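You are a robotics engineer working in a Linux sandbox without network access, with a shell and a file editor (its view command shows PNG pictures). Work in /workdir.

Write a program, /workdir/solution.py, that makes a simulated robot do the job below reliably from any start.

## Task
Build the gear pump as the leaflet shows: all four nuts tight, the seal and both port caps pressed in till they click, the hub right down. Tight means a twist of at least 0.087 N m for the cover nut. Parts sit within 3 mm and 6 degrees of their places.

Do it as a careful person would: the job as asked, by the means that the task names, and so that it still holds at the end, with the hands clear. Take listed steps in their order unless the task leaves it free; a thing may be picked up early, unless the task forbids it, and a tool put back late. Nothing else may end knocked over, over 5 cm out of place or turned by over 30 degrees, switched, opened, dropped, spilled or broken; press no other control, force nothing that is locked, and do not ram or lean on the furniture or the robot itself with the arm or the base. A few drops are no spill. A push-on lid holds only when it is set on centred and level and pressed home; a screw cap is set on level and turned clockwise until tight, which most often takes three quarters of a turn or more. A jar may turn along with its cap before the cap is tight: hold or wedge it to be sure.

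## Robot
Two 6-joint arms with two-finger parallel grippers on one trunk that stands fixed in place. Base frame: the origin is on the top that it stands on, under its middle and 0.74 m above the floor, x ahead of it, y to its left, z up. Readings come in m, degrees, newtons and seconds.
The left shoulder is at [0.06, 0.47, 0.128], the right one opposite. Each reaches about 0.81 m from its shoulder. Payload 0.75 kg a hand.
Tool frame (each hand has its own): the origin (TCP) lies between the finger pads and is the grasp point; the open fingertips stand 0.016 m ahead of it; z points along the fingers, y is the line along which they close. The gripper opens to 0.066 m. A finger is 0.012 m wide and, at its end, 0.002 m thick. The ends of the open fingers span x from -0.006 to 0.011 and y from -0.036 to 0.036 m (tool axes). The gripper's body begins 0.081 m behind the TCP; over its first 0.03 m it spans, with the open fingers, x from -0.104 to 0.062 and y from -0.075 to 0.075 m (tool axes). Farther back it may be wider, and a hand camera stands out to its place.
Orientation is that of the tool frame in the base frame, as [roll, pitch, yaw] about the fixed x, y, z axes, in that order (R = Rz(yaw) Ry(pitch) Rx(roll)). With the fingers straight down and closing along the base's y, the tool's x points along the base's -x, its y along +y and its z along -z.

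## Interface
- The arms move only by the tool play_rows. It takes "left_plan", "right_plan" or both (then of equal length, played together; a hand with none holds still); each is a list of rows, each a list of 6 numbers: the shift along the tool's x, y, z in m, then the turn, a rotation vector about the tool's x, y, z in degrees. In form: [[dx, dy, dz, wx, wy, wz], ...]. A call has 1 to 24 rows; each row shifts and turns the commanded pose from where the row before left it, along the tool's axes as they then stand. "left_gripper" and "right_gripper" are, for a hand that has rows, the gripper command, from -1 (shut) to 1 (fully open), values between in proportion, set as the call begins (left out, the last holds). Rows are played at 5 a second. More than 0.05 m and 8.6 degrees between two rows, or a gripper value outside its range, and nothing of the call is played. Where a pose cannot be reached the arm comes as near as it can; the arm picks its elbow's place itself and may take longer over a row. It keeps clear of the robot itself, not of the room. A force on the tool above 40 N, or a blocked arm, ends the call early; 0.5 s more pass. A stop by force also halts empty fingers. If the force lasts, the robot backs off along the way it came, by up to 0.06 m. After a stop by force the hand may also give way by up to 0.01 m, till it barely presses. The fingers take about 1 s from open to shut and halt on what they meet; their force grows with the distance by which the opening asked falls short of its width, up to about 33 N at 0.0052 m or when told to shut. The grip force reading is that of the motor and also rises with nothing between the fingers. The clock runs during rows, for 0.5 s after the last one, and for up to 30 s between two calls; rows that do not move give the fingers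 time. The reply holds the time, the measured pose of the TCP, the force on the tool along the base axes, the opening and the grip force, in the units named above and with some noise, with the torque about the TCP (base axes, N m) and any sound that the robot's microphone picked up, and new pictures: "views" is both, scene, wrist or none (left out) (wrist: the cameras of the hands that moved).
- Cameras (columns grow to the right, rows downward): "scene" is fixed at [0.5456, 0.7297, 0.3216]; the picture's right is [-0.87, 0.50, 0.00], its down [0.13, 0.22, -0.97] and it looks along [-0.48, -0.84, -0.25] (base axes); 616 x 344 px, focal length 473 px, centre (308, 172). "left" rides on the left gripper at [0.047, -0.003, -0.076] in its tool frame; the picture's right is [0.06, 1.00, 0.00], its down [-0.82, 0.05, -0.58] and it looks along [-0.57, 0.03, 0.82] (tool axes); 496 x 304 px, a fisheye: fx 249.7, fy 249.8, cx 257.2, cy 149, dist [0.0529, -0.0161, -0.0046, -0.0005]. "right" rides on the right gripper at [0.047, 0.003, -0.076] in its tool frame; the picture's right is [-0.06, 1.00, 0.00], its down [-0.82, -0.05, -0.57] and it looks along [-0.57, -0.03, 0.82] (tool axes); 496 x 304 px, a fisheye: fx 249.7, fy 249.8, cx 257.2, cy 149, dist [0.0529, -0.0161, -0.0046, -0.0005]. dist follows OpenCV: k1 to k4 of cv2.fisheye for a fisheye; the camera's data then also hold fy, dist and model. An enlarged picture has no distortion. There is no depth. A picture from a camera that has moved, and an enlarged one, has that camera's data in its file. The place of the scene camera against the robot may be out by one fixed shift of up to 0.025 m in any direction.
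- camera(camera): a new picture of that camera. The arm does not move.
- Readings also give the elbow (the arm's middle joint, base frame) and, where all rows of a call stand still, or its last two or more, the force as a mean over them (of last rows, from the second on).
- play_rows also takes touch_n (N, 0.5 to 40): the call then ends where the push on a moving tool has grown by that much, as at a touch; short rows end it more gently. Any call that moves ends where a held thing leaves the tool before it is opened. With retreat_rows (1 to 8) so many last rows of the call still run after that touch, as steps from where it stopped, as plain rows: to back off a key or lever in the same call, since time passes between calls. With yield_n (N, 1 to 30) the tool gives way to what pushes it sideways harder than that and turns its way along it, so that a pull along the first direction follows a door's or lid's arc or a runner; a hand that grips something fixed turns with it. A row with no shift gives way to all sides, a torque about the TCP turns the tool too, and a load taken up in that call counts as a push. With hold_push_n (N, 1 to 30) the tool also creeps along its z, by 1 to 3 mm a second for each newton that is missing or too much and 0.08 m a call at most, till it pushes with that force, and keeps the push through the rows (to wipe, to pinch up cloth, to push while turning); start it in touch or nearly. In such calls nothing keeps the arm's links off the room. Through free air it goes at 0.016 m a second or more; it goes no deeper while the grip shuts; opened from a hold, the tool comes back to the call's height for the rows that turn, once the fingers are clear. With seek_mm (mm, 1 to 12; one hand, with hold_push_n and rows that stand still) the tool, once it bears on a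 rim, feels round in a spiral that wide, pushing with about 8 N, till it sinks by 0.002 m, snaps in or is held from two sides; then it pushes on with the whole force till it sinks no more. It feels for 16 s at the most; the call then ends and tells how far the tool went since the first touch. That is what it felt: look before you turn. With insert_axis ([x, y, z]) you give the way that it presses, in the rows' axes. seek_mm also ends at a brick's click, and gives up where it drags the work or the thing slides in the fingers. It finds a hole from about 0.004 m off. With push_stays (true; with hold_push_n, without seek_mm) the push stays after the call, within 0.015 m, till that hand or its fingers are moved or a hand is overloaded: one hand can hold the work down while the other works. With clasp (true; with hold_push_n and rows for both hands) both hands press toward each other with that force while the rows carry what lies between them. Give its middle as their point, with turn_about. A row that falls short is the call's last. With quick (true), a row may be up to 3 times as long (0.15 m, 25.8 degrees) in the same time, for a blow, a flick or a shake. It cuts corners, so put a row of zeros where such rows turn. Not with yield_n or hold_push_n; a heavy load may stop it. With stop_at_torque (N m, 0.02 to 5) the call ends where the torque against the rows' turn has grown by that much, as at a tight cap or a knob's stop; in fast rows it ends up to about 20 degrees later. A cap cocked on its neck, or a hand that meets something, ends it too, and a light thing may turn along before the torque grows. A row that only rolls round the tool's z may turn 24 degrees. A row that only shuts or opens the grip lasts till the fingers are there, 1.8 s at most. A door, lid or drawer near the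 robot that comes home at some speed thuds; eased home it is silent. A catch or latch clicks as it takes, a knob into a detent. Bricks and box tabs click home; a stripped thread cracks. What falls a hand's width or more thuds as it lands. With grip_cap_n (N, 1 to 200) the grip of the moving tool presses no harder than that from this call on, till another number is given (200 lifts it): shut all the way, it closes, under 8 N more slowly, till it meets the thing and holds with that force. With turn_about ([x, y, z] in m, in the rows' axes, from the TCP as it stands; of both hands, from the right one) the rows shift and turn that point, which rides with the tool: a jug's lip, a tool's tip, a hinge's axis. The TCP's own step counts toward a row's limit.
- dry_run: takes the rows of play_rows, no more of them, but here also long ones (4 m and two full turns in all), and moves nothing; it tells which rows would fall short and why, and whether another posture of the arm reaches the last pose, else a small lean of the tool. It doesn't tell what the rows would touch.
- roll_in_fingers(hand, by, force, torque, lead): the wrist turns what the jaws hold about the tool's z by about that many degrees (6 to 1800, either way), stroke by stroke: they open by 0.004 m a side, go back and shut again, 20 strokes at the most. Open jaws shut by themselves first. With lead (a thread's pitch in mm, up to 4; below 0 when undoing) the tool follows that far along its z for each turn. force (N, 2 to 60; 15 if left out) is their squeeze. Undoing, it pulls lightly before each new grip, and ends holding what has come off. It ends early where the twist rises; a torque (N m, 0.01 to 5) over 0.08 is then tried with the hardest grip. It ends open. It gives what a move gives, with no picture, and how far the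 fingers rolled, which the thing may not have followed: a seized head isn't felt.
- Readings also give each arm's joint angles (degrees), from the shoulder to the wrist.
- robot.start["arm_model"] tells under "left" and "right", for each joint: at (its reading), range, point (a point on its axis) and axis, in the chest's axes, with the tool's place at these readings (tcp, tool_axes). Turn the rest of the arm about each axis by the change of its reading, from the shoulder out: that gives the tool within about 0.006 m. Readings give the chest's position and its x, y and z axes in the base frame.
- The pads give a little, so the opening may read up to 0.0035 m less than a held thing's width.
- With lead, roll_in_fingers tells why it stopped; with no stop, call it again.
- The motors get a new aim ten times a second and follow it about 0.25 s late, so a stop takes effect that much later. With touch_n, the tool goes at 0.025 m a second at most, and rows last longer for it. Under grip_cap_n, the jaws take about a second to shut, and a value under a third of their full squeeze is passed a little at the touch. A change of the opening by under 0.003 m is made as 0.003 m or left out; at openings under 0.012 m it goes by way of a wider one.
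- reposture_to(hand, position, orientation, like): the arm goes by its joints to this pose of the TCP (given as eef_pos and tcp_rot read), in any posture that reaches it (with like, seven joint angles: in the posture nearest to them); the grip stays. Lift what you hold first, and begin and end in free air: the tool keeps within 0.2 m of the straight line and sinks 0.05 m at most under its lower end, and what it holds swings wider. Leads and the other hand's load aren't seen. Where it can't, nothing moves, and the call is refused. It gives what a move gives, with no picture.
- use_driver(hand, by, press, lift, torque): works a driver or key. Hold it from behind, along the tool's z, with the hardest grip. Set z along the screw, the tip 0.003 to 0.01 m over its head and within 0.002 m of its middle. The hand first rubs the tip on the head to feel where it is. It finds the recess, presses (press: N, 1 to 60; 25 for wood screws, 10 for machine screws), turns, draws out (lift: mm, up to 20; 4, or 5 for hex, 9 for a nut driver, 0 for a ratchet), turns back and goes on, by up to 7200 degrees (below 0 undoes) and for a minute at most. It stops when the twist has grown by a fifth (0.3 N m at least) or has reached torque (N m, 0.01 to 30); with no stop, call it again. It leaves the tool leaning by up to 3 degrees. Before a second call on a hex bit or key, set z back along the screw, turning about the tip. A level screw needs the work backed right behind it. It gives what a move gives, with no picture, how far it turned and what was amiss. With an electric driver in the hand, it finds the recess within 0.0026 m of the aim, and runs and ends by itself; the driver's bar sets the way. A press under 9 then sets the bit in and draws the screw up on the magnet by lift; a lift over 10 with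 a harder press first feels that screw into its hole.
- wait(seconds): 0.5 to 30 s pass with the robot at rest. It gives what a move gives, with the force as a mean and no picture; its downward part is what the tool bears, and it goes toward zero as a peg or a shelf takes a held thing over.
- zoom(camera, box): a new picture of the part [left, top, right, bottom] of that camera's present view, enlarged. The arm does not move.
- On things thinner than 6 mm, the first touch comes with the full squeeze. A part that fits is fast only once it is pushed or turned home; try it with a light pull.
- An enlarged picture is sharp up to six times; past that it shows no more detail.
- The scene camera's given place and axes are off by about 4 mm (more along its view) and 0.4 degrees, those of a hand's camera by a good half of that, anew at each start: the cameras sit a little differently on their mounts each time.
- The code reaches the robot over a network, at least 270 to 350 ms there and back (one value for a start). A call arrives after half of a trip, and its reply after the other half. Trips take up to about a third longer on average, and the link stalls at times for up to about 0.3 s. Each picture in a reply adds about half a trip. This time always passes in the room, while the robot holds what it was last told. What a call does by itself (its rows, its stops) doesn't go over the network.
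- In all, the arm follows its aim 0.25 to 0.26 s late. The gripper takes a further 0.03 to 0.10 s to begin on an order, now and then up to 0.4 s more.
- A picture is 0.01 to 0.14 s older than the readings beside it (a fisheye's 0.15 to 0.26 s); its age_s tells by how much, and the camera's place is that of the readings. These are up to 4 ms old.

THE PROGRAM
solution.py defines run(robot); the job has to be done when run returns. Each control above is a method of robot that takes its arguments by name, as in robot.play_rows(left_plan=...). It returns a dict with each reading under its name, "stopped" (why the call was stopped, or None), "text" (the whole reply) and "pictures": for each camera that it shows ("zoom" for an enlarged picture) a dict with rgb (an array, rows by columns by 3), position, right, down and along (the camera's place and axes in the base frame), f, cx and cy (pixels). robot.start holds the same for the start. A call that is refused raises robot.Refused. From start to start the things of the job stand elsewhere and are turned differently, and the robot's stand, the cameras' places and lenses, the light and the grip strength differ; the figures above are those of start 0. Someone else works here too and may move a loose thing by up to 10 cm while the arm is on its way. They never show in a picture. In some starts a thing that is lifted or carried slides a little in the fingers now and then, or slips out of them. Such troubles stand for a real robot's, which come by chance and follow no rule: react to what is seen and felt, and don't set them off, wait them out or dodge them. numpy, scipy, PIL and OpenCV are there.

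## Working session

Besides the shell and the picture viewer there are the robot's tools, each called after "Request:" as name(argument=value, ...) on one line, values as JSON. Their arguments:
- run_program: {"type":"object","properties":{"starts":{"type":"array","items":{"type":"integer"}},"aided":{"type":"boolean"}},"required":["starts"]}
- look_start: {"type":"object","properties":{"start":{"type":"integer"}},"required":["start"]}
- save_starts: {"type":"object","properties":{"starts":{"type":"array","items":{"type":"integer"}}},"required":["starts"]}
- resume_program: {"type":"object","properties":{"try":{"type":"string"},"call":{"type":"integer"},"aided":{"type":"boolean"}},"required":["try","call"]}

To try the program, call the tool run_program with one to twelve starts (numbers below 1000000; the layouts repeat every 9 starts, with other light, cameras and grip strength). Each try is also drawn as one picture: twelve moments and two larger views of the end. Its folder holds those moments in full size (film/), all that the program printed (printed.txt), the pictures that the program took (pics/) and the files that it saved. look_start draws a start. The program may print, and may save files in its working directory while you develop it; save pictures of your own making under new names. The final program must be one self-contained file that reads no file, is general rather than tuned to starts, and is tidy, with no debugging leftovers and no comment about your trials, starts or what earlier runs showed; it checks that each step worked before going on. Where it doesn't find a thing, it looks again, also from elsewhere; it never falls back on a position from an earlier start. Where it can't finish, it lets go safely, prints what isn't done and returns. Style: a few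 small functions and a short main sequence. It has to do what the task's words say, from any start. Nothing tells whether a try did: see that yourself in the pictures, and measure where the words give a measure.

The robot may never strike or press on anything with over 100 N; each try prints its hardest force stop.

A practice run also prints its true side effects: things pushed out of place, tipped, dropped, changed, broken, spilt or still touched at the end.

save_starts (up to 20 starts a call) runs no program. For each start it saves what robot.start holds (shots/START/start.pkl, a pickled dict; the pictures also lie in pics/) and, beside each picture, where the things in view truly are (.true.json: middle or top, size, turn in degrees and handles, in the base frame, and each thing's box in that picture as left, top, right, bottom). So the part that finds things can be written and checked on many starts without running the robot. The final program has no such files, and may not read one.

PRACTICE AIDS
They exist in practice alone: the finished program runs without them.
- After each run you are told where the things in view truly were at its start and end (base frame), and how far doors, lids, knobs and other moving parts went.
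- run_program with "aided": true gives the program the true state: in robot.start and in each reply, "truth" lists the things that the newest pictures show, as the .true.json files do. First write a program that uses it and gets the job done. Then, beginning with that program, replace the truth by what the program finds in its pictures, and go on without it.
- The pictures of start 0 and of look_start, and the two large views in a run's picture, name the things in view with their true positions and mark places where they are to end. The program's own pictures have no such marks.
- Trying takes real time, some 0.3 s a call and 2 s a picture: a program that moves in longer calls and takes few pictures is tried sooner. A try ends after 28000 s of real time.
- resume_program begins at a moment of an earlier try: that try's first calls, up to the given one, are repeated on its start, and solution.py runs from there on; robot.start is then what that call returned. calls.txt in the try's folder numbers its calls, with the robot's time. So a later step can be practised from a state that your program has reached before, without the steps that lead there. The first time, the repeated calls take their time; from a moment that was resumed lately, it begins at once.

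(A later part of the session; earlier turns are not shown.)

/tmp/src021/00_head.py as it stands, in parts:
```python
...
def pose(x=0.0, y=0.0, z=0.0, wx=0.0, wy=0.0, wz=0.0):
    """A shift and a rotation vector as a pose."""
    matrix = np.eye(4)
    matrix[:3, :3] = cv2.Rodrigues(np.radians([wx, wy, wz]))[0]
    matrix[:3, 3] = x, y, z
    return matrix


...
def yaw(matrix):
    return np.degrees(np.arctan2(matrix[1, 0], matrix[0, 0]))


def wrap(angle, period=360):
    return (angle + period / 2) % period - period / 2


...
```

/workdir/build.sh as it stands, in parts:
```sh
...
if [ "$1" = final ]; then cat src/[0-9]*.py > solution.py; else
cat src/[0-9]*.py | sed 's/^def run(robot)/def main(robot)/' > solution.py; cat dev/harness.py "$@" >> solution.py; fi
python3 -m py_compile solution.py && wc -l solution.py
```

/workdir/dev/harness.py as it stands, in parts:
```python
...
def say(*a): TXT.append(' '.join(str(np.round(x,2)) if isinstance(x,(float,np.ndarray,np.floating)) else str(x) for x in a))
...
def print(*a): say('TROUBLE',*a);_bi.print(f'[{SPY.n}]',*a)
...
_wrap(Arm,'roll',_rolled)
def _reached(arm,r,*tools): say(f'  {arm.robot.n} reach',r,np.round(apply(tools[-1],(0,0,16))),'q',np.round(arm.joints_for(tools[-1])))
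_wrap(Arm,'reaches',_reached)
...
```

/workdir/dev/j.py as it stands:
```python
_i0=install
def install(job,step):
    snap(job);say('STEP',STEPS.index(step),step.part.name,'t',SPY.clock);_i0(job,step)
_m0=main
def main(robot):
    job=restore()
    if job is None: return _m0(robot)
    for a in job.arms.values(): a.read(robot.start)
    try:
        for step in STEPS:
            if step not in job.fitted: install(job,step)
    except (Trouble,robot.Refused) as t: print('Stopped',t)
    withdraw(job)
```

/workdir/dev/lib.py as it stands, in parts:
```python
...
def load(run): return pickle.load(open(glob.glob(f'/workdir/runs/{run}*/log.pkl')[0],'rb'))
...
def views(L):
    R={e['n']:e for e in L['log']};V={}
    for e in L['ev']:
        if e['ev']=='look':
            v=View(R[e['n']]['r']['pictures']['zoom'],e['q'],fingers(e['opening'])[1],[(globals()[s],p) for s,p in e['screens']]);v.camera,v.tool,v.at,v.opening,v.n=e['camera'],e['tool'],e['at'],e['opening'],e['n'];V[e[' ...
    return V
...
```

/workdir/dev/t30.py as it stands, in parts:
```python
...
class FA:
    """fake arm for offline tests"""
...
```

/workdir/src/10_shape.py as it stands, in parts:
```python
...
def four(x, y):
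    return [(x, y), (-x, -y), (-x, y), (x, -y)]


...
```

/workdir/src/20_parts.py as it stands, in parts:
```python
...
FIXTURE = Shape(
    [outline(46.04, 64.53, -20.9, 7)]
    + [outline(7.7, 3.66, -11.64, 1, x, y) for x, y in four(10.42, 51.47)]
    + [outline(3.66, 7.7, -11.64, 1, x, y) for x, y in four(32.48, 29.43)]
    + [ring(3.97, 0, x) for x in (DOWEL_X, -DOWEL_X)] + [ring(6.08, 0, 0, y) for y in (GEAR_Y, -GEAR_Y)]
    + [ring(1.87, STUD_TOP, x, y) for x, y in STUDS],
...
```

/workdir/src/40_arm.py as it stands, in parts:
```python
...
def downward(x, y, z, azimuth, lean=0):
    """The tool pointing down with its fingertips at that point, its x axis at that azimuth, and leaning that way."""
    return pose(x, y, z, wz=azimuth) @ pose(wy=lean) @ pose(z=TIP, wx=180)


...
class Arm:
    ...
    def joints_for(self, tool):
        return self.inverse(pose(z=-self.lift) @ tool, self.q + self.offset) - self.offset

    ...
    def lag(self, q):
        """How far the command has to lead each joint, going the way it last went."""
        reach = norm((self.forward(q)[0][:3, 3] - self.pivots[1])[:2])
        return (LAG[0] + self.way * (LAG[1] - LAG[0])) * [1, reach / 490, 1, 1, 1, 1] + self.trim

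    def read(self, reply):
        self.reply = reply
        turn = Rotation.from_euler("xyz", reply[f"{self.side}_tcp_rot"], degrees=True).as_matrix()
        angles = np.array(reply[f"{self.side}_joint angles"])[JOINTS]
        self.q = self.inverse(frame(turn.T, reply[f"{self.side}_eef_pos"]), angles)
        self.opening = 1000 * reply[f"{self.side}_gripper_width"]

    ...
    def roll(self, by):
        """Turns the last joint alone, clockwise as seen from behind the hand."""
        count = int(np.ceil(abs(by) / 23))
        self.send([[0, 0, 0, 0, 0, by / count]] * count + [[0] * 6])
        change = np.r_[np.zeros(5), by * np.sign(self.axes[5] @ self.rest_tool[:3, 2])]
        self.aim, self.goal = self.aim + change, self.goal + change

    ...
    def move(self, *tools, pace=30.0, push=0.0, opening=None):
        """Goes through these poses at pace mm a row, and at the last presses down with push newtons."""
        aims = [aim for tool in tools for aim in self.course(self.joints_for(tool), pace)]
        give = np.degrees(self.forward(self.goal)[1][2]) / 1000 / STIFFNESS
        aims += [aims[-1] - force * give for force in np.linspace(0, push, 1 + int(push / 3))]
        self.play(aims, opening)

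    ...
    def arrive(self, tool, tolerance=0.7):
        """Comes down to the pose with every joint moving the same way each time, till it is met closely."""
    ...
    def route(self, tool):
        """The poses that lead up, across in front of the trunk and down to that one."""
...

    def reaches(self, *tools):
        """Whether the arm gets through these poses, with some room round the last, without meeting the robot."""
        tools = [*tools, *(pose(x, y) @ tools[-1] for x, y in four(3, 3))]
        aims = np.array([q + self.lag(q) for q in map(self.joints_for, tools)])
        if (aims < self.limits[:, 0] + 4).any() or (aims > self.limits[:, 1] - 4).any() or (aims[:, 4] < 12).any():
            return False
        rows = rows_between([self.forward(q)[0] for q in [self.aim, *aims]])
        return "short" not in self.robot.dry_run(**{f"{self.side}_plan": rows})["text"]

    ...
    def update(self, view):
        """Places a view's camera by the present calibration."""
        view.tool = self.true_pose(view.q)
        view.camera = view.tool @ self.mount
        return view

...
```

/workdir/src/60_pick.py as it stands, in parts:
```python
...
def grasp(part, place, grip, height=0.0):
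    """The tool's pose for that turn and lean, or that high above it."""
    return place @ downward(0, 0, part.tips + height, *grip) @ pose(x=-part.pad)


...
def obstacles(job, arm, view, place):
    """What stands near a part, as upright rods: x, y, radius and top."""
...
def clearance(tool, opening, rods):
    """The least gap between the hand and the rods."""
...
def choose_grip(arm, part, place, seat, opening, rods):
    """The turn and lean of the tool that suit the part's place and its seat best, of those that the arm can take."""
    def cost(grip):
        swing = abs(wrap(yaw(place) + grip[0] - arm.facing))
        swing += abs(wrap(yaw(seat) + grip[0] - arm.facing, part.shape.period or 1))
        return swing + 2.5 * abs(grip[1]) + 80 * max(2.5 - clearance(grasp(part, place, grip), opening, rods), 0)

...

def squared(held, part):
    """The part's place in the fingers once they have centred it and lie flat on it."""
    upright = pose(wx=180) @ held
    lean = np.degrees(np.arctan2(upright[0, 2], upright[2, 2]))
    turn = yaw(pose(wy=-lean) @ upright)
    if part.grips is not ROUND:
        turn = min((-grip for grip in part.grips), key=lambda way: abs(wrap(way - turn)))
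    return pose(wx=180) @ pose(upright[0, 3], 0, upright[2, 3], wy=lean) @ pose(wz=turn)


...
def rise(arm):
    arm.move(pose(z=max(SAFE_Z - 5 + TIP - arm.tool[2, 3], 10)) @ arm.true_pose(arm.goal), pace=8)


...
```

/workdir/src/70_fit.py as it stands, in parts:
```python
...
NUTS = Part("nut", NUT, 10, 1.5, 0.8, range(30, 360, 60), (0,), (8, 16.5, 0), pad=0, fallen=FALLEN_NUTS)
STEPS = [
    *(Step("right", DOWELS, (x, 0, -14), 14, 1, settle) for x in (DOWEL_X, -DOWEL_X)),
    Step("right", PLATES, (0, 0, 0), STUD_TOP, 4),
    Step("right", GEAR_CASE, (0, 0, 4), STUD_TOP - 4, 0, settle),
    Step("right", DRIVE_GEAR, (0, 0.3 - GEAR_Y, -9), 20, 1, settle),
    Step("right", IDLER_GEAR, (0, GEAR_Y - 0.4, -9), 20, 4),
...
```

```bash
cd /workdir; python3 - <<'EOF'
p='src/40_arm.py';s=open(p).read()
s=s.replace("""    def reaches(self, *tools):
        \"\"\"Whether the arm gets through these poses, with some room round the last, without meeting the robot.\"\"\"
        tools = [*tools, *(pose(x, y) @ tools[-1] for x, y in four(3, 3))]
        aims = np.array([q + self.lag(q) for q in map(self.joints_for, tools)])
""","""    def reaches(self, tools, room):
        \"\"\"Whether the arm gets through these poses, with that much room round the last, without meeting the robot.\"\"\"
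        tools = [*tools, *(pose(x, y) @ tools[-1] for x, y in four(room, room))]
        aims = np.array([self.joints_for(tool) for tool in tools])
""")
open(p,'w').write(s)
p='src/60_pick.py';s=open(p).read()
a=s.index('    def cost(grip):');b=s.index('def squared(')
s=s[:a]+'''    options = []
    for grip in ((turn, lean) for turn in part.grips for lean in part.leans):
        swing = abs(wrap(yaw(place) + grip[0] - arm.facing))
        swing += abs(wrap(yaw(seat) + grip[0] - arm.facing, part.shape.period or 1))
        cost = swing + 2.5 * abs(grip[1]) + 80 * max(2.5 - clearance(grasp(part, place, grip), opening, rods), 0)
        options += [(cost, grip, 7), (cost + 75, grip, 3)]
    return next((grip for _, grip, room in sorted(options)[:80]
                 if arm.reaches(arm.route(grasp(part, place, grip)), room)), None)


'''+s[b:]
open(p,'w').write(s)
p='dev/harness.py';s=open(p).read()
s=s.replace("def _reached(arm,r,*tools): say(f'  {arm.robot.n} reach',r,","def _reached(arm,r,tools,room): say(f'  {arm.robot.n} reach',r,room,")
open(p,'w').write(s)
EOF
cat > dev/nutcheck.py <<'EOF'
_i1=install
def install(job,step):
    _i1(job,step)
    if step is STEPS[15]:
        arm=job.busy
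        try:
            for st in STEPS[12:16]:
                seat=arm.places[FIXTURE]@job.fitted[st];az=120+wrap(yaw(seat)+30-120,60)
                tool=downward(*seat[:2,3],seat[2,3]+3.5,az)
                arm.move(pose(z=25)@tool,opening=18);arm.arrive(pose(z=12)@tool);arm.move(tool,pace=2);arm.roll(4);t0=arm.reply['left_wrist_torque'][2];arm.grip(0);o=[]
                for _ in range(8):
                    y=yaw(arm.tool);arm.roll(4);o.append((round(float(y-yaw(arm.tool)),1),arm.reply['left_wrist_torque'][2]))
                    if o[-1][1]-t0>0.15: break
                say('NUTCHECK idle',t0,o);arm.roll(-3);arm.grip(18);rise(arm)
        except Trouble as t: say('NUTCHECK',t);arm.grip(18);rise(arm)
EOF
./build.sh dev/j.py dev/nutcheck.py; cd dev; python3 - <<'EOF'
from t30 import *
L=load('025_start7');V=views(L);F=FA(L,'left');arm=F.arm;job=F.job;job.fitted={}
class R:
    def dry_run(s,**k): return dict(text='ok')
arm.robot=R();arm.part=None
v=arm.update(V[618]);p=pose(139.7,301.5,8,wz=21.6);rods=obstacles(job,arm,v,p)
print([(g,round(float(clearance(grasp(NUTS,p,(g,0)),17.4,rods)),1)) for g in NUTS.grips],choose_grip(arm,NUTS,p,pose(130,50,81),17.4,rods))
EOF
```

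```text
1332 solution.py
[(30, -5.5), (90, -3.8), (150, -1.9), (210, -5.8), (270, 1.3), (330, 2.7)] (330, 0)
```

Request:
run_program(starts=[3,102,111,100,101,103,104,105,106,107,108,109], aided=true)

```text
start 3: the program ran to its end; ended at 2360 s after 1286 calls; force stops 1, the hardest at 41 N; side effects: none; picture: runs/026_start3/film.png
truly, at the start (base frame, m): drive gear middle [0.069, -0.275, 0.045], turned 90.0 degrees; idler gear middle [0.069, -0.21, 0.027], turned 90.0 degrees; dowel pin middle [0.02, -0.242, 0.028], turned 90.0 degrees; wear plate middle [0.17, -0.299, 0.018], turned 90.0 degrees; dowel pin middle [0.02, -0.178, 0.028], turned 90.0 degrees; wear plate middle [0.157, -0.184, 0.017], turned 89.0 degrees; thick washer middle [0.123, 0.171, 0.018], turned 90.0 degrees; thick washer middle [0.123, 0.217, 0.018], turned 90.0 degrees; thick washer middle [0.123, 0.263, 0.018], turned 90.0 degrees; thick washer middle [0.123, 0.309, 0.018], turned 90.0 degrees; gear case middle [0.248, -0.118, 0.01], turned 99.0 degrees; front cover middle [-0.039, 0.118, 0.01], turned 65.0 degrees; coupling hub middle [0.081, 0.215, 0.011], turned 98.0 degrees; cover nut middle [0.157, 0.167, 0.013], turned 80.0 degrees; cover nut middle [0.166, 0.232, 0.013], turned -20.0 degrees; cover nut middle [0.171, 0.247, 0.013], turned -34.0 degrees
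truly, at the end (base frame, m): drive gear middle [0.115, 0.002, 0.062], turned 89.0 degrees; wear plate middle [0.115, 0.016, 0.032], turned 90.0 degrees; wear plate middle [0.115, 0.015, 0.056], turned 90.0 degrees; thick washer middle [0.133, 0.053, 0.079], turned 90.0 degrees; thick washer middle [0.097, -0.021, 0.079], turned 87.0 degrees; thick washer middle [0.098, 0.052, 0.079], turned 91.0 degrees; thick washer middle [0.134, -0.022, 0.079], turned 90.0 degrees; gear case middle [0.115, 0.016, 0.044], turned 90.0 degrees; front cover middle [0.115, 0.016, 0.068], turned 90.0 degrees; coupling hub middle [0.081, 0.215, 0.011], turned 98.0 degrees; cover nut middle [0.097, -0.022, 0.085], turned 171.0 degrees; cover nut middle [0.133, 0.052, 0.085], turned 167.0 degrees; cover nut middle [0.097, 0.052, 0.085], turned -158.0 degrees; cover nut middle [0.133, -0.022, 0.085], turned 80.0 degrees; shaft seal middle [0.069, -0.146, 0.02], turned 90.0 degrees; port cap middle [0.101, 0.029, 0.08], turned 89.0 degrees
[1272] no blue cap could be found and taken; trying again
[1284] Stopped: the right arm had to stop: stopped in row 6 (right hand): the force on the tool passed its limit at 41 N (the readings are from after the stop); the commanded pose is now the measured one. Not fitted: blue cap, seal, hub
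calls 1286 clock 2359.8 real 2606

start 102: the program ran to its end; ended at 752 s after 271 calls; force stops 0; side effects: none; picture: runs/026_start102/film.png
truly, at the start (base frame, m): drive gear middle [0.069, -0.275, 0.045], turned 90.0 degrees; idler gear middle [0.069, -0.21, 0.027], turned 90.0 degrees; dowel pin middle [0.02, -0.242, 0.028], turned 90.0 degrees; wear plate middle [0.17, -0.299, 0.018], turned 90.0 degrees; wear plate middle [0.157, -0.184, 0.017], turned 89.0 degrees; thick washer middle [0.123, 0.171, 0.018], turned 90.0 degrees; thick washer middle [0.123, 0.217, 0.018], turned 90.0 degrees; thick washer middle [0.123, 0.263, 0.018], turned 90.0 degrees; thick washer middle [0.123, 0.309, 0.018], turned 90.0 degrees; gear case middle [0.248, -0.118, 0.01], turned 99.0 degrees; front cover middle [-0.039, 0.118, 0.01], turned 65.0 degrees; coupling hub middle [0.081, 0.215, 0.011], turned 98.0 degrees; cover nut middle [0.157, 0.167, 0.013], turned 80.0 degrees; cover nut middle [0.166, 0.232, 0.013], turned -20.0 degrees; cover nut middle [0.171, 0.247, 0.013], turned -34.0 degrees; cover nut middle [0.161, 0.298, 0.013], turned 93.0 degrees
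truly, at the end (base frame, m): idler gear middle [0.069, -0.21, 0.027], turned 90.0 degrees; dowel pin middle [0.135, 0.015, 0.04], turned 106.0 degrees; wear plate middle [0.115, 0.015, 0.032], turned 90.0 degrees; dowel pin middle [0.094, 0.015, 0.04], turned 90.0 degrees; wear plate middle [0.114, 0.015, 0.036], turned 90.0 degrees; thick washer middle [0.123, 0.171, 0.018], turned 90.0 degrees; thick washer middle [0.123, 0.217, 0.018], turned 90.0 degrees; thick washer middle [0.123, 0.263, 0.018], turned 90.0 degrees; thick washer middle [0.123, 0.309, 0.018], turned 90.0 degrees; gear case middle [0.248, -0.118, 0.01], turned 99.0 degrees; front cover middle [-0.039, 0.118, 0.01], turned 65.0 degrees; coupling hub middle [0.081, 0.215, 0.011], turned 98.0 degrees; cover nut middle [0.157, 0.167, 0.013], turned 80.0 degrees; cover nut middle [0.166, 0.232, 0.013], turned -20.0 degrees; cover nut middle [0.171, 0.247, 0.013], turned -34.0 degrees; cover nut middle [0.161, 0.298, 0.013], turned 93.0 degrees
[211] no wear plate could be found and taken; trying again
[237] no wear plate could be found and taken; trying again
[263] no wear plate could be found and taken; trying again
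[269] Stopped: the wear plate could not be fitted. Not fitted: wear plate, gear case, drive gear, idler gear, wear plate, front cover, washer, washer, washer, washer, nut, nut, nut, nut, red cap, blue cap, seal, hub
calls 271 clock 752.2 real 798

start 111: the program ran to its end; ended at 4563 s after 1809 calls; force stops 0; side effects: none; picture: runs/026_start111/film.png
truly, at the start (base frame, m): drive gear middle [0.069, -0.275, 0.045], turned 90.0 degrees; idler gear middle [0.069, -0.21, 0.027], turned 90.0 degrees; dowel pin middle [0.02, -0.242, 0.028], turned 90.0 degrees; wear plate middle [0.17, -0.299, 0.018], turned 90.0 degrees; dowel pin middle [0.02, -0.178, 0.028], turned 90.0 degrees; wear plate middle [0.157, -0.184, 0.017], turned 90.0 degrees; thick washer middle [0.123, 0.171, 0.018], turned 90.0 degrees; thick washer middle [0.123, 0.217, 0.018], turned 90.0 degrees; thick washer middle [0.123, 0.263, 0.018], turned 90.0 degrees; thick washer middle [0.123, 0.309, 0.018], turned 90.0 degrees; gear case middle [0.248, -0.118, 0.01], turned 99.0 degrees; front cover middle [-0.039, 0.118, 0.01], turned 65.0 degrees; coupling hub middle [0.081, 0.215, 0.011], turned 98.0 degrees; cover nut middle [0.157, 0.167, 0.013], turned 80.0 degrees; cover nut middle [0.166, 0.232, 0.013], turned -20.0 degrees; cover nut middle [0.171, 0.247, 0.013], turned -34.0 degrees
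truly, at the end (base frame, m): drive gear middle [0.115, 0.002, 0.062], turned 90.0 degrees; wear plate middle [0.114, 0.015, 0.032], turned 90.0 degrees; wear plate middle [0.114, 0.015, 0.056], turned 90.0 degrees; thick washer middle [0.133, 0.052, 0.079], turned 89.0 degrees; thick washer middle [0.096, -0.022, 0.079], turned 88.0 degrees; thick washer middle [0.097, 0.052, 0.079], turned 89.0 degrees; thick washer middle [0.132, -0.022, 0.079], turned 89.0 degrees; gear case middle [0.114, 0.015, 0.044], turned 90.0 degrees; front cover middle [0.115, 0.015, 0.068], turned 90.0 degrees; coupling hub middle [0.081, 0.215, 0.011], turned 98.0 degrees; cover nut middle [0.097, -0.022, 0.085], turned -28.0 degrees; cover nut middle [0.133, 0.052, 0.085], turned -19.0 degrees; cover nut middle [0.133, -0.022, 0.085], turned 155.0 degrees; cover nut middle [0.097, 0.052, 0.085], turned 94.0 degrees; shaft seal middle [0.115, 0.002, 0.077], turned 90.0 degrees; port cap middle [0.101, 0.028, 0.08], turned 90.0 degrees
[1054] no hub could be found and taken; trying again
[1242] no hub could be found and taken; trying again
[1430] no hub could be found and taken; trying again
[1613] no hub could be found and taken; trying again
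[1802] no hub could be found and taken; trying again
[1807] Stopped: the hub could not be fitted. Not fitted: hub
calls 1809 clock 4562.4 real 4597

start 100: the program ran to its end; ended at 1984 s after 909 calls; force stops 0; side effects: none; picture: runs/026_start100/film.png
truly, at the start (base frame, m): drive gear middle [0.069, -0.275, 0.045], turned 90.0 degrees; dowel pin middle [0.02, -0.242, 0.028], turned 90.0 degrees; wear plate middle [0.174, -0.298, 0.018], turned 89.0 degrees; dowel pin middle [0.02, -0.178, 0.028], turned 90.0 degrees; wear plate middle [0.169, -0.169, 0.018], turned 88.0 degrees; thick washer middle [0.123, 0.171, 0.018], turned 90.0 degrees; thick washer middle [0.123, 0.217, 0.018], turned 90.0 degrees; thick washer middle [0.123, 0.263, 0.018], turned 90.0 degrees; thick washer middle [0.123, 0.309, 0.018], turned 90.0 degrees; gear case middle [0.29, -0.146, 0.01], turned 102.0 degrees; front cover middle [-0.026, 0.144, 0.01], turned 88.0 degrees; coupling hub middle [0.079, 0.271, 0.011], turned 116.0 degrees; cover nut middle [0.139, 0.173, 0.013], turned 98.0 degrees; cover nut middle [0.167, 0.217, 0.021], turned 90.0 degrees; cover nut middle [0.158, 0.243, 0.013], turned 88.0 degrees; cover nut middle [0.159, 0.27, 0.013], turned 100.0 degrees
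truly, at the end (base frame, m): drive gear middle [0.115, 0.002, 0.062], turned 89.0 degrees; wear plate middle [0.114, 0.015, 0.032], turned 90.0 degrees; wear plate middle [0.115, 0.015, 0.056], turned 89.0 degrees; thick washer middle [0.133, 0.052, 0.079], turned 132.0 degrees; thick washer middle [0.097, -0.022, 0.079], turned 89.0 degrees; thick washer middle [0.097, 0.052, 0.079], turned 89.0 degrees; thick washer middle [0.132, -0.022, 0.079], turned 90.0 degrees; gear case middle [0.114, 0.015, 0.044], turned 90.0 degrees; front cover middle [0.114, 0.015, 0.068], turned 90.0 degrees; coupling hub middle [0.115, 0.001, 0.098], turned 89.0 degrees; cover nut middle [0.097, -0.022, 0.085], turned 159.0 degrees; cover nut middle [0.097, 0.052, 0.085], turned 32.0 degrees; cover nut middle [0.133, 0.052, 0.085], turned -114.0 degrees; cover nut middle [0.133, -0.022, 0.085], turned 28.0 degrees; shaft seal middle [0.114, 0.002, 0.077], turned 90.0 degrees; port cap middle [0.101, 0.028, 0.08], turned 90.0 degrees
calls 909 clock 1984.1 real 2356

start 101: the program ran to its end; ended at 2174 s after 954 calls; force stops 0; side effects: none; picture: runs/026_start101/film.png
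truly, at the start (base frame, m): drive gear middle [0.069, -0.275, 0.045], turned 90.0 degrees; idler gear middle [0.069, -0.21, 0.027], turned 90.0 degrees; dowel pin middle [0.02, -0.242, 0.028], turned 90.0 degrees; wear plate middle [0.17, -0.299, 0.018], turned 90.0 degrees; dowel pin middle [0.02, -0.178, 0.028], turned 90.0 degrees; wear plate middle [0.164, -0.168, 0.018], turned 85.0 degrees; thick washer middle [0.123, 0.171, 0.018], turned 90.0 degrees; thick washer middle [0.123, 0.217, 0.018], turned 90.0 degrees; thick washer middle [0.123, 0.263, 0.018], turned 90.0 degrees; thick washer middle [0.123, 0.309, 0.018], turned 90.0 degrees; gear case middle [0.267, -0.21, 0.01], turned 97.0 degrees; front cover middle [-0.014, 0.212, 0.01], turned 118.0 degrees; coupling hub middle [0.074, 0.294, 0.011], turned 80.0 degrees; cover nut middle [0.177, 0.192, 0.013], turned 92.0 degrees; cover nut middle [0.157, 0.235, 0.013], turned 83.0 degrees; cover nut middle [0.171, 0.281, 0.013], turned 104.0 degrees
truly, at the end (base frame, m): drive gear middle [0.115, 0.002, 0.062], turned 89.0 degrees; wear plate middle [0.114, 0.015, 0.032], turned 90.0 degrees; wear plate middle [0.114, 0.015, 0.056], turned 90.0 degrees; thick washer middle [0.133, 0.052, 0.079], turned 86.0 degrees; thick washer middle [0.097, -0.021, 0.079], turned 87.0 degrees; thick washer middle [0.097, 0.052, 0.079], turned 88.0 degrees; thick washer middle [0.133, -0.022, 0.079], turned 89.0 degrees; gear case middle [0.115, 0.015, 0.044], turned 90.0 degrees; front cover middle [0.115, 0.016, 0.068], turned 90.0 degrees; coupling hub middle [0.115, 0.002, 0.098], turned 89.0 degrees; cover nut middle [0.097, -0.022, 0.085], turned -84.0 degrees; cover nut middle [0.133, 0.052, 0.085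], turned -132.0 degrees; cover nut middle [0.133, -0.022, 0.085], turned 82.0 degrees; cover nut middle [0.097, 0.052, 0.085], turned -54.0 degrees; shaft seal middle [0.115, 0.002, 0.077], turned 87.0 degrees; port cap middle [0.101, 0.029, 0.08], turned 88.0 degrees
[99] the right arm had to stop: out of reach; trying again
[114] the right arm had to stop: out of reach; trying again
calls 954 clock 2173.5 real 2479

start 103: the program ran to its end; ended at 2944 s after 1290 calls; force stops 0; side effects: none; picture: runs/026_start103/film.png
truly, at the start (base frame, m): drive gear middle [0.069, -0.275, 0.045], turned 90.0 degrees; idler gear middle [0.069, -0.21, 0.027], turned 90.0 degrees; wear plate middle [0.169, -0.305, 0.018], turned 87.0 degrees; dowel pin middle [0.02, -0.178, 0.028], turned 90.0 degrees; wear plate middle [0.17, -0.171, 0.018], turned 90.0 degrees; thick washer middle [0.123, 0.171, 0.018], turned 90.0 degrees; thick washer middle [0.123, 0.217, 0.018], turned 90.0 degrees; thick washer middle [0.123, 0.263, 0.018], turned 90.0 degrees; thick washer middle [0.123, 0.309, 0.018], turned 90.0 degrees; gear case middle [0.269, -0.094, 0.01], turned 111.0 degrees; front cover middle [0.002, 0.153, 0.01], turned 67.0 degrees; coupling hub middle [0.033, 0.282, 0.011], turned 89.0 degrees; cover nut middle [0.167, 0.171, 0.021], turned 90.0 degrees; cover nut middle [0.181, 0.23, 0.013], turned 84.0 degrees; cover nut middle [0.175, 0.277, 0.013], turned 70.0 degrees; cover nut middle [0.167, 0.309, 0.021], turned 90.0 degrees
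truly, at the end (base frame, m): drive gear middle [0.115, 0.001, 0.062], turned 85.0 degrees; wear plate middle [0.114, 0.015, 0.032], turned 90.0 degrees; wear plate middle [0.115, 0.015, 0.056], turned 90.0 degrees; thick washer middle [0.133, 0.052, 0.079], turned 85.0 degrees; thick washer middle [0.096, -0.022, 0.079], turned 88.0 degrees; thick washer middle [0.096, 0.051, 0.079], turned 85.0 degrees; thick washer middle [0.132, -0.022, 0.079], turned 90.0 degrees; gear case middle [0.115, 0.015, 0.044], turned 90.0 degrees; front cover middle [0.115, 0.015, 0.068], turned 90.0 degrees; coupling hub middle [0.026, 0.265, 0.011], turned 89.0 degrees; cover nut middle [0.097, -0.022, 0.085], turned -80.0 degrees; cover nut middle [0.133, 0.052, 0.085], turned -89.0 degrees; cover nut middle [0.097, 0.052, 0.085], turned 22.0 degrees; cover nut middle [0.133, -0.022, 0.085], turned 83.0 degrees; shaft seal middle [0.115, 0.001, 0.077], turned 93.0 degrees; port cap middle [0.101, 0.028, 0.08], turned 92.0 degrees
[979] the hub does not go in; trying again
[1056] the hub does not go in; trying again
[1136] the hub does not go in; trying again
[1206] the hub does not go in; trying again
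[1282] the hub does not go in; trying again
[1283] Stopped: the hub could not be fitted. Not fitted: hub
calls 1290 clock 2943.7 real 3757

start 104: the program ran to its end; ended at 2008 s after 923 calls; force stops 0; side effects: none; picture: runs/026_start104/film.png
truly, at the start (base frame, m): drive gear middle [0.069, -0.275, 0.045], turned 90.0 degrees; idler gear middle [0.069, -0.21, 0.027], turned 90.0 degrees; dowel pin middle [0.02, -0.242, 0.028], turned 90.0 degrees; wear plate middle [0.17, -0.299, 0.018], turned 90.0 degrees; dowel pin middle [0.02, -0.178, 0.028], turned 90.0 degrees; wear plate middle [0.179, -0.17, 0.018], turned 92.0 degrees; thick washer middle [0.123, 0.309, 0.018], turned 90.0 degrees; gear case middle [0.274, -0.197, 0.01], turned 96.0 degrees; front cover middle [0.012, 0.148, 0.01], turned 69.0 degrees; coupling hub middle [0.001, 0.334, 0.011], turned 100.0 degrees; cover nut middle [0.158, 0.178, 0.013], turned 104.0 degrees; cover nut middle [0.172, 0.23, 0.013], turned 78.0 degrees; cover nut middle [0.158, 0.259, 0.013], turned 84.0 degrees; cover nut middle [0.177, 0.309, 0.013], turned 100.0 degrees; shaft seal middle [0.069, -0.146, 0.02], turned 90.0 degrees; port cap middle [0.245, -0.01, 0.018], turned 90.0 degrees
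truly, at the end (base frame, m): drive gear middle [0.115, 0.001, 0.062], turned 89.0 degrees; wear plate middle [0.114, 0.014, 0.032], turned 90.0 degrees; wear plate middle [0.114, 0.015, 0.056], turned 90.0 degrees; thick washer middle [0.096, -0.022, 0.079], turned 89.0 degrees; thick washer middle [0.132, -0.022, 0.079], turned 89.0 degrees; gear case middle [0.114, 0.015, 0.044], turned 90.0 degrees; front cover middle [0.115, 0.015, 0.068], turned 89.0 degrees; coupling hub middle [0.114, 0.001, 0.098], turned 90.0 degrees; cover nut middle [0.097, -0.022, 0.085], turned 37.0 degrees; cover nut middle [0.133, 0.052, 0.085], turned -119.0 degrees; cover nut middle [0.133, -0.022, 0.085], turned -33.0 degrees; cover nut middle [0.097, 0.052, 0.085], turned 146.0 degrees; port cap middle [0.101, 0.028, 0.08], turned 89.0 degrees; port cap middle [0.129, 0.028, 0.08], turned 90.0 degrees; nut driver middle [0.262, 0.298, 0.015], turned -103.0 degrees
calls 923 clock 2007.9 real 2243

start 105: the program ran to its end; ended at 2040 s after 911 calls; force stops 0; side effects: none; picture: runs/026_start105/film.png
truly, at the start (base frame, m): drive gear middle [0.069, -0.275, 0.045], turned 90.0 degrees; idler gear middle [0.069, -0.21, 0.027], turned 90.0 degrees; dowel pin middle [0.02, -0.242, 0.028], turned 90.0 degrees; wear plate middle [0.176, -0.303, 0.018], turned 96.0 degrees; dowel pin middle [0.02, -0.178, 0.028], turned 90.0 degrees; wear plate middle [0.17, -0.171, 0.018], turned 90.0 degrees; thick washer middle [0.123, 0.171, 0.018], turned 90.0 degrees; thick washer middle [0.123, 0.217, 0.018], turned 90.0 degrees; thick washer middle [0.123, 0.263, 0.018], turned 90.0 degrees; thick washer middle [0.123, 0.309, 0.018], turned 90.0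 degrees; gear case middle [0.297, -0.101, 0.01], turned 95.0 degrees; front cover middle [0.057, 0.164, 0.01], turned 92.0 degrees; coupling hub middle [-0.006, 0.323, 0.011], turned 129.0 degrees; cover nut middle [0.167, 0.171, 0.021], turned 90.0 degrees; cover nut middle [0.16, 0.231, 0.013], turned 98.0 degrees; cover nut middle [0.181, 0.283, 0.013], turned 95.0 degrees
truly, at the end (base frame, m): drive gear middle [0.115, 0.002, 0.062], turned 91.0 degrees; wear plate middle [0.114, 0.016, 0.032], turned 90.0 degrees; wear plate middle [0.114, 0.016, 0.056], turned 90.0 degrees; thick washer middle [0.132, 0.053, 0.079], turned 90.0 degrees; thick washer middle [0.096, -0.021, 0.079], turned 84.0 degrees; thick washer middle [0.097, 0.053, 0.079], turned 89.0 degrees; thick washer middle [0.132, -0.021, 0.079], turned 90.0 degrees; gear case middle [0.114, 0.016, 0.044], turned 90.0 degrees; front cover middle [0.115, 0.015, 0.068], turned 90.0 degrees; coupling hub middle [0.115, 0.002, 0.098], turned 91.0 degrees; cover nut middle [0.097, -0.022, 0.085], turned 41.0 degrees; cover nut middle [0.133, 0.052, 0.085], turned 37.0 degrees; cover nut middle [0.133, -0.022, 0.085], turned 96.0 degrees; cover nut middle [0.097, 0.052, 0.085], turned 96.0 degrees; shaft seal middle [0.115, 0.002, 0.077], turned 93.0 degrees; port cap middle [0.1, 0.028, 0.08], turned 90.0 degrees
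calls 911 clock 2039.7 real 2290

start 106: the program ran to its end; ended at 2069 s after 908 calls; force stops 0; side effects: none; picture: runs/026_start106/film.png
truly, at the start (base frame, m): drive gear middle [0.069, -0.275, 0.045], turned 90.0 degrees; idler gear middle [0.069, -0.21, 0.027], turned 90.0 degrees; dowel pin middle [0.02, -0.242, 0.028], turned 90.0 degrees; wear plate middle [0.162, -0.295, 0.018], turned 92.0 degrees; dowel pin middle [0.02, -0.178, 0.028], turned 90.0 degrees; wear plate middle [0.17, -0.171, 0.018], turned 90.0 degrees; thick washer middle [0.123, 0.171, 0.018], turned 90.0 degrees; thick washer middle [0.123, 0.217, 0.018], turned 90.0 degrees; thick washer middle [0.123, 0.263, 0.018], turned 90.0 degrees; thick washer middle [0.123, 0.309, 0.018], turned 90.0 degrees; gear case middle [0.257, -0.138, 0.01], turned 75.0 degrees; front cover middle [-0.006, 0.215, 0.01], turned 106.0 degrees; coupling hub middle [0.074, 0.269, 0.011], turned 90.0 degrees; cover nut middle [0.175, 0.184, 0.013], turned 105.0 degrees; cover nut middle [0.154, 0.213, 0.013], turned 88.0 degrees; cover nut middle [0.178, 0.241, 0.013], turned 91.0 degrees
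truly, at the end (base frame, m): drive gear middle [0.115, 0.002, 0.062], turned 89.0 degrees; wear plate middle [0.115, 0.015, 0.032], turned 90.0 degrees; wear plate middle [0.115, 0.015, 0.056], turned 90.0 degrees; thick washer middle [0.133, 0.052, 0.079], turned 90.0 degrees; thick washer middle [0.097, -0.021, 0.079], turned 86.0 degrees; thick washer middle [0.097, 0.052, 0.079], turned 89.0 degrees; thick washer middle [0.132, -0.022, 0.079], turned 90.0 degrees; gear case middle [0.115, 0.015, 0.044], turned 90.0 degrees; front cover middle [0.114, 0.015, 0.068], turned 90.0 degrees; coupling hub middle [0.115, 0.001, 0.098], turned 89.0 degrees; cover nut middle [0.097, 0.052, 0.085], turned 90.0 degrees; cover nut middle [0.097, -0.022, 0.085], turned -24.0 degrees; cover nut middle [0.133, 0.052, 0.085], turned 11.0 degrees; cover nut middle [0.133, -0.022, 0.085], turned 32.0 degrees; port cap middle [0.1, 0.028, 0.08], turned 91.0 degrees; port cap middle [0.128, 0.028, 0.08], turned 91.0 degrees
calls 908 clock 2068.7 real 2414

start 107: the program ran to its end; ended at 2303 s after 1016 calls; force stops 0; side effects: none; picture: runs/026_start107/film.png
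truly, at the start (base frame, m): drive gear middle [0.069, -0.275, 0.045], turned 90.0 degrees; idler gear middle [0.069, -0.21, 0.027], turned 90.0 degrees; wear plate middle [0.17, -0.299, 0.018], turned 90.0 degrees; dowel pin middle [0.02, -0.178, 0.028], turned 90.0 degrees; wear plate middle [0.167, -0.169, 0.018], turned 92.0 degrees; thick washer middle [0.123, 0.171, 0.018], turned 90.0 degrees; thick washer middle [0.123, 0.217, 0.018], turned 90.0 degrees; thick washer middle [0.123, 0.263, 0.018], turned 90.0 degrees; thick washer middle [0.123, 0.309, 0.018], turned 90.0 degrees; gear case middle [0.26, -0.227, 0.01], turned 63.0 degrees; front cover middle [0.014, 0.181, 0.01], turned 92.0 degrees; coupling hub middle [0.066, 0.318, 0.011], turned 60.0 degrees; cover nut middle [0.167, 0.171, 0.021], turned 90.0 degrees; cover nut middle [0.169, 0.233, 0.013], turned 88.0 degrees; cover nut middle [0.172, 0.277, 0.013], turned 92.0 degrees; cover nut middle [0.153, 0.304, 0.013], turned 83.0 degrees
truly, at the end (base frame, m): drive gear middle [0.115, 0.002, 0.062], turned 91.0 degrees; wear plate middle [0.115, 0.015, 0.032], turned 90.0 degrees; wear plate middle [0.115, 0.015, 0.056], turned 90.0 degrees; thick washer middle [0.133, 0.052, 0.079], turned 84.0 degrees; thick washer middle [0.097, -0.022, 0.079], turned 87.0 degrees; thick washer middle [0.097, 0.052, 0.079], turned 89.0 degrees; thick washer middle [0.133, -0.022, 0.079], turned 83.0 degrees; gear case middle [0.115, 0.015, 0.044], turned 90.0 degrees; front cover middle [0.115, 0.015, 0.068], turned 90.0 degrees; coupling hub middle [0.115, 0.002, 0.098], turned 90.0 degrees; cover nut middle [0.097, 0.052, 0.085], turned 26.0 degrees; cover nut middle [0.133, 0.052, 0.085],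 turned -113.0 degrees; cover nut middle [0.133, -0.022, 0.085], turned 82.0 degrees; cover nut middle [0.097, -0.022, 0.085], turned -101.0 degrees; port cap middle [0.101, 0.028, 0.08], turned 89.0 degrees; port cap middle [0.129, 0.028, 0.08], turned 89.0 degrees
calls 1016 clock 2302.4 real 2743

start 108: the program ran to its end; ended at 2046 s after 931 calls; force stops 0; side effects: none; picture: runs/026_start108/film.png
truly, at the start (base frame, m): drive gear middle [0.069, -0.275, 0.045], turned 90.0 degrees; idler gear middle [0.069, -0.21, 0.027], turned 90.0 degrees; dowel pin middle [0.02, -0.242, 0.028], turned 90.0 degrees; wear plate middle [0.17, -0.299, 0.018], turned 90.0 degrees; dowel pin middle [0.02, -0.178, 0.028], turned 90.0 degrees; wear plate middle [0.175, -0.166, 0.018], turned 93.0 degrees; thick washer middle [0.123, 0.171, 0.018], turned 90.0 degrees; thick washer middle [0.123, 0.217, 0.018], turned 90.0 degrees; thick washer middle [0.123, 0.263, 0.018], turned 90.0 degrees; thick washer middle [0.123, 0.309, 0.018], turned 90.0 degrees; gear case middle [0.265, -0.132, 0.01], turned 88.0 degrees; front cover middle [0.063, 0.146, 0.01], turned 99.0 degrees; coupling hub middle [0.055, 0.271, 0.011], turned 113.0 degrees; cover nut middle [0.158, 0.177, 0.013], turned 84.0 degrees; cover nut middle [0.18, 0.223, 0.013], turned 81.0 degrees; cover nut middle [0.155, 0.273, 0.013], turned 91.0 degrees
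truly, at the end (base frame, m): drive gear middle [0.115, 0.002, 0.062], turned 90.0 degrees; wear plate middle [0.115, 0.015, 0.032], turned 90.0 degrees; wear plate middle [0.114, 0.015, 0.056], turned 89.0 degrees; thick washer middle [0.133, 0.052, 0.079], turned 85.0 degrees; thick washer middle [0.096, -0.021, 0.079], turned 85.0 degrees; thick washer middle [0.097, 0.052, 0.079], turned 86.0 degrees; thick washer middle [0.132, -0.022, 0.079], turned 88.0 degrees; gear case middle [0.115, 0.015, 0.044], turned 89.0 degrees; front cover middle [0.115, 0.015, 0.068], turned 89.0 degrees; coupling hub middle [0.115, 0.001, 0.098], turned 90.0 degrees; cover nut middle [0.097, -0.022, 0.085], turned -146.0 degrees; cover nut middle [0.133, 0.052, 0.085], turned -107.0 degrees; cover nut middle [0.097, 0.052, 0.085], turned 23.0 degrees; cover nut middle [0.133, -0.022, 0.085], turned -55.0 degrees; shaft seal middle [0.115, 0.002, 0.077], turned 90.0 degrees; port cap middle [0.101, 0.029, 0.08], turned 90.0 degrees
calls 931 clock 2045.6 real 2458

start 109: the program ran to its end; ended at 1938 s after 881 calls; force stops 0; side effects: none; picture: runs/026_start109/film.png
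truly, at the start (base frame, m): drive gear middle [0.069, -0.275, 0.045], turned 90.0 degrees; idler gear middle [0.069, -0.21, 0.027], turned 90.0 degrees; dowel pin middle [0.02, -0.242, 0.028], turned 90.0 degrees; wear plate middle [0.174, -0.298, 0.018], turned 89.0 degrees; dowel pin middle [0.02, -0.178, 0.028], turned 90.0 degrees; wear plate middle [0.169, -0.169, 0.018], turned 88.0 degrees; thick washer middle [0.123, 0.171, 0.018], turned 90.0 degrees; thick washer middle [0.123, 0.217, 0.018], turned 90.0 degrees; thick washer middle [0.123, 0.263, 0.018], turned 90.0 degrees; thick washer middle [0.123, 0.309, 0.018], turned 90.0 degrees; gear case middle [0.29, -0.146, 0.01], turned 102.0 degrees; front cover middle [-0.026, 0.144, 0.01], turned 88.0 degrees; coupling hub middle [0.079, 0.271, 0.011], turned 116.0 degrees; cover nut middle [0.139, 0.173, 0.013], turned 98.0 degrees; cover nut middle [0.167, 0.217, 0.021], turned 90.0 degrees; cover nut middle [0.158, 0.243, 0.013], turned 88.0 degrees
truly, at the end (base frame, m): drive gear middle [0.115, 0.002, 0.062], turned 90.0 degrees; wear plate middle [0.115, 0.015, 0.032], turned 89.0 degrees; wear plate middle [0.115, 0.015, 0.056], turned 90.0 degrees; thick washer middle [0.133, 0.052, 0.079], turned 135.0 degrees; thick washer middle [0.097, -0.022, 0.079], turned 88.0 degrees; thick washer middle [0.097, 0.052, 0.079], turned 92.0 degrees; thick washer middle [0.132, -0.022, 0.079], turned 89.0 degrees; gear case middle [0.115, 0.015, 0.044], turned 90.0 degrees; front cover middle [0.114, 0.015, 0.068], turned 89.0 degrees; coupling hub middle [0.115, 0.002, 0.098], turned 90.0 degrees; cover nut middle [0.097, 0.052, 0.085], turned 94.0 degrees; cover nut middle [0.097, -0.022, 0.085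], turned 32.0 degrees; cover nut middle [0.133, 0.052, 0.085], turned 93.0 degrees; cover nut middle [0.133, -0.022, 0.085], turned 30.0 degrees; shaft seal middle [0.114, 0.002, 0.077], turned 89.0 degrees; port cap middle [0.101, 0.028, 0.08], turned 91.0 degrees
[227] the right arm had to stop: the wear plate slipped out; trying again
calls 881 clock 1937.9 real 2144
```

```bash
cd /workdir; python3 dev/sum.py 026 | cut -c1-520; grep -h NUTCHECK runs/026_start10[0145]/trace.txt | cut -c1-150
```

```text
== 026_start100 1:slid[1.3 -0.1 -2.2]; 3:slid[0.1 -0.1 4.2]; 7:lean14/9.0; 14:hop10.27; 17:hop7.35
   nuts 2380/0.26 2150/0.26 2160/0.25 2170/0.24 2170/0.28 2170/0.29 2170/0.26 2170/0.2
== 026_start101 1:hop12.41 T:the right arm had to stop: out of reach; trying again hop12.64 T:the right arm had to stop: out of reach; trying again hop12.62; 3:hop56.67; 10:hop14.48; 19:hop16.33
   nuts 2330/0.16 2340/0.18 2170/0.26 2170/0.23 2170/0.04 2170/0.22 2170/0.25 2170/0.23
== 026_start102 2:nopick hop60.82 hop8.69 slid[0.3 -0.1 4] hop62.34 slid[0.3 -0.1 3.9] nopick T:no wear plate could be found and taken; trying again nopick T:no wear plate could be found and taken; trying again nopick T:no wear plate could be found and taken; trying again nopick T:Stopped: the wear plate could not be fitted. Not fitted: wear plate spots32
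   nuts
== 026_start103 7:nopick spots5; 11:hop14.24; 19:hop14.77 hop14.65 hop15.81 hop14.55 hop14.54 hop14.47 hop15.87 hop14.37 hop15.74 hop14.71 hop15.95 hop15.78 hop15.92 hop14.72 hop14.8 T:the hub does not go in; trying again hop14.99 hop14.46 hop15.98 hop14.55 hop14.77 hop14.41 hop15.69 hop14.5 hop14.83 hop14.79 hop15.9 hop14.23 hop15.89 hop14.89 hop14.51 T:the hub does not go in; trying again hop14.88 hop14.42 hop15.76 hop14.6 hop14.73 hop14.28 hop14.62 hop14.4 hop15.58 hop14.78 hop15.91 hop16.08 hop15.85 hop14.91 ho
   nuts 2350/0.23 2340/0.27 2170/0.23 2170/0.25 2170/0.08 2170/0.06 2170/0.26 2170/0.21
== 026_start104 0:hop11.58; 4:nopick slid[0.9 -0.2 -2.1]; 10:hop13.49; 13:hop11.62
   nuts 2380/0.31 2160/0.25 2180/0.25 2170/0.33 2170/0.26 2170/0.22 2170/0.23 2170/0.3
== 026_start105 0:slid[1.4 -0.1 -2.2]; 2:hop61.37; 10:hop12.82; 11:hop15.79; 19:hop9.07
   nuts 2150/0.22 2160/0.27 2160/0.25 2160/0.24 2160/0.23 2160/0.19 2160/0.23 2160/0.23
== 026_start106 7:nopick spots5; 14:hop11.06; 15:hop11.46; 19:hop16.29
   nuts 2190/0.27 2160/0.28 2170/0.26 2160/0.27 2160/0.23 2160/0.24 2160/0.26 2160/0.25
== 026_start107 3:hop56.71; 11:hop13.66; 12:lean0/-0.21 hop13.32; 13:hop12.86 hop13.15 hop12.69; 14:nopick; 15:hop13.11 hop9.55 hop12.69 hop13.11 hop13.13 hop13.24 hop13.01 hop12.74 hop12.82
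   nuts 2380/0.25 2320/0.22 2170/0.24 2170/0.26 2170/0.27 2170/0.04 2170/0.21 2170/0.26
== 026_start108 5:hop19.54; 6:slid[0.3 0 3.4]; 15:hop12.33
   nuts 2370/0.24 2350/0.29 2170/0.23 2170/0.24 2170/0.03 2170/0.24 2170/0.24 2170/0.17
== 026_start109 1:slid[1.4 -0.2 -1.6]; 5:hop18.45; 6:T:the right arm had to stop: the wear plate slipped out; trying again; 7:lean14/9.0; 13:nopick
   nuts 2160/0.28 2150/0.24 2160/0.26 2160/0.26 2160/0.29 2160/0.26 2160/0.26 2160/0.28
== 026_start111 7:lean14/9.0; 13:hop10.82; 14:lean-27/9.0 lean-27/0.63 nopick spots9; 15:lean0/-0.83 spots23; 18:slid[-1.2 -0.2 2.1]; 19:nopick nopick nopick nopick nopick nopick nopick nopick nopick nopick nopick nopick T:no hub could be found and taken; trying again nopick nopick nopick nopick nopick nopick nopick nopick nopick nopick nopick nopick nopick nopick nopick T:no hub could be found and taken; trying again nopick nopick nopick nopick nopick nopick nopick nopick nopick nopick nopick nopick nopick nopick 
   nuts 2150/0.29 2170/0.21 2160/0.3 2170/0.26 2170/0.27 2170/0.08 2170/0.11 2170/0.27
== 026_start3 1:hop11.89; 7:lean14/9.0 spots5; 11:slid[-0.7 0 1.7]; 12:hop13.37; 13:hop12.46; 14:lean-27/9.0 lean-27/0.85; 17:nopick nopick lean14/9.0 nopick nopick nopick nopick nopick nopick nopick nopick nopick nopick nopick nopick nopick nopick nogrip nopick nogrip nopick nopick nogrip nopick nopick nopick nopick nopick nopick nopick nopick nopick nopick nopick nopick nopick nopick nopick nopick nopick nopick nopick nopick nopick nopick nopick nopick T:no blue cap could be found and taken; trying again lean-14/
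   nuts 2340/0.3 2350/0.28 2170/0.24 2180/0.24 2180/0.28 2180/0.28 2180/0.28 2180/0.27
NUTCHECK idle 0.12 [(3.5, 0.26), (3.8, 0.28)]
NUTCHECK idle 0.1 [(3.6, 0.2), (4.0, 0.21), (3.9, 0.24), (4.1, 0.23), (4.0, 0.29)]
NUTCHECK idle 0.04 [(3.0, 0.26)]
NUTCHECK idle 0.03 [(3.1, 0.2)]
NUTCHECK idle 0.08 [(3.7, 0.21), (4.0, 0.19), (4.0, 0.19), (3.8, 0.2), (4.2, 0.06), (3.9, 0.1), (4.2, 0.07), (4.2, 0.04)]
NUTCHECK idle 0.04 [(3.6, 0.22)]
NUTCHECK idle 0.08 [(3.6, 0.18), (4.1, 0.17), (4.0, 0.17), (3.7, 0.21), (4.3, 0.19), (3.8, 0.25)]
NUTCHECK idle 0.07 [(3.8, 0.2), (4.0, 0.23)]
NUTCHECK idle 0.1 [(4.0, 0.23), (3.2, 0.24), (4.5, 0.19), (4.0, 0.2), (4.3, 0.07), (3.9, 0.1), (3.9, 0.23), (3.6, 0.26)]
NUTCHECK idle 0.05 [(3.9, 0.22)]
NUTCHECK idle 0.08 [(3.6, 0.23)]
NUTCHECK idle 0.06 [(3.3, 0.3)]
NUTCHECK idle 0.05 [(3.7, 0.18), (3.9, 0.23)]
NUTCHECK idle 0.04 [(3.5, 0.05), (4.4, 0.06), (3.8, 0.08), (4.1, 0.13), (3.9, 0.13), (3.9, 0.17), (4.1, 0.09), (4.0, 0.19)]
NUTCHECK idle 0.05 [(3.4, 0.23)]
NUTCHECK idle 0.07 [(3.9, 0.17), (3.8, 0.23)]
```

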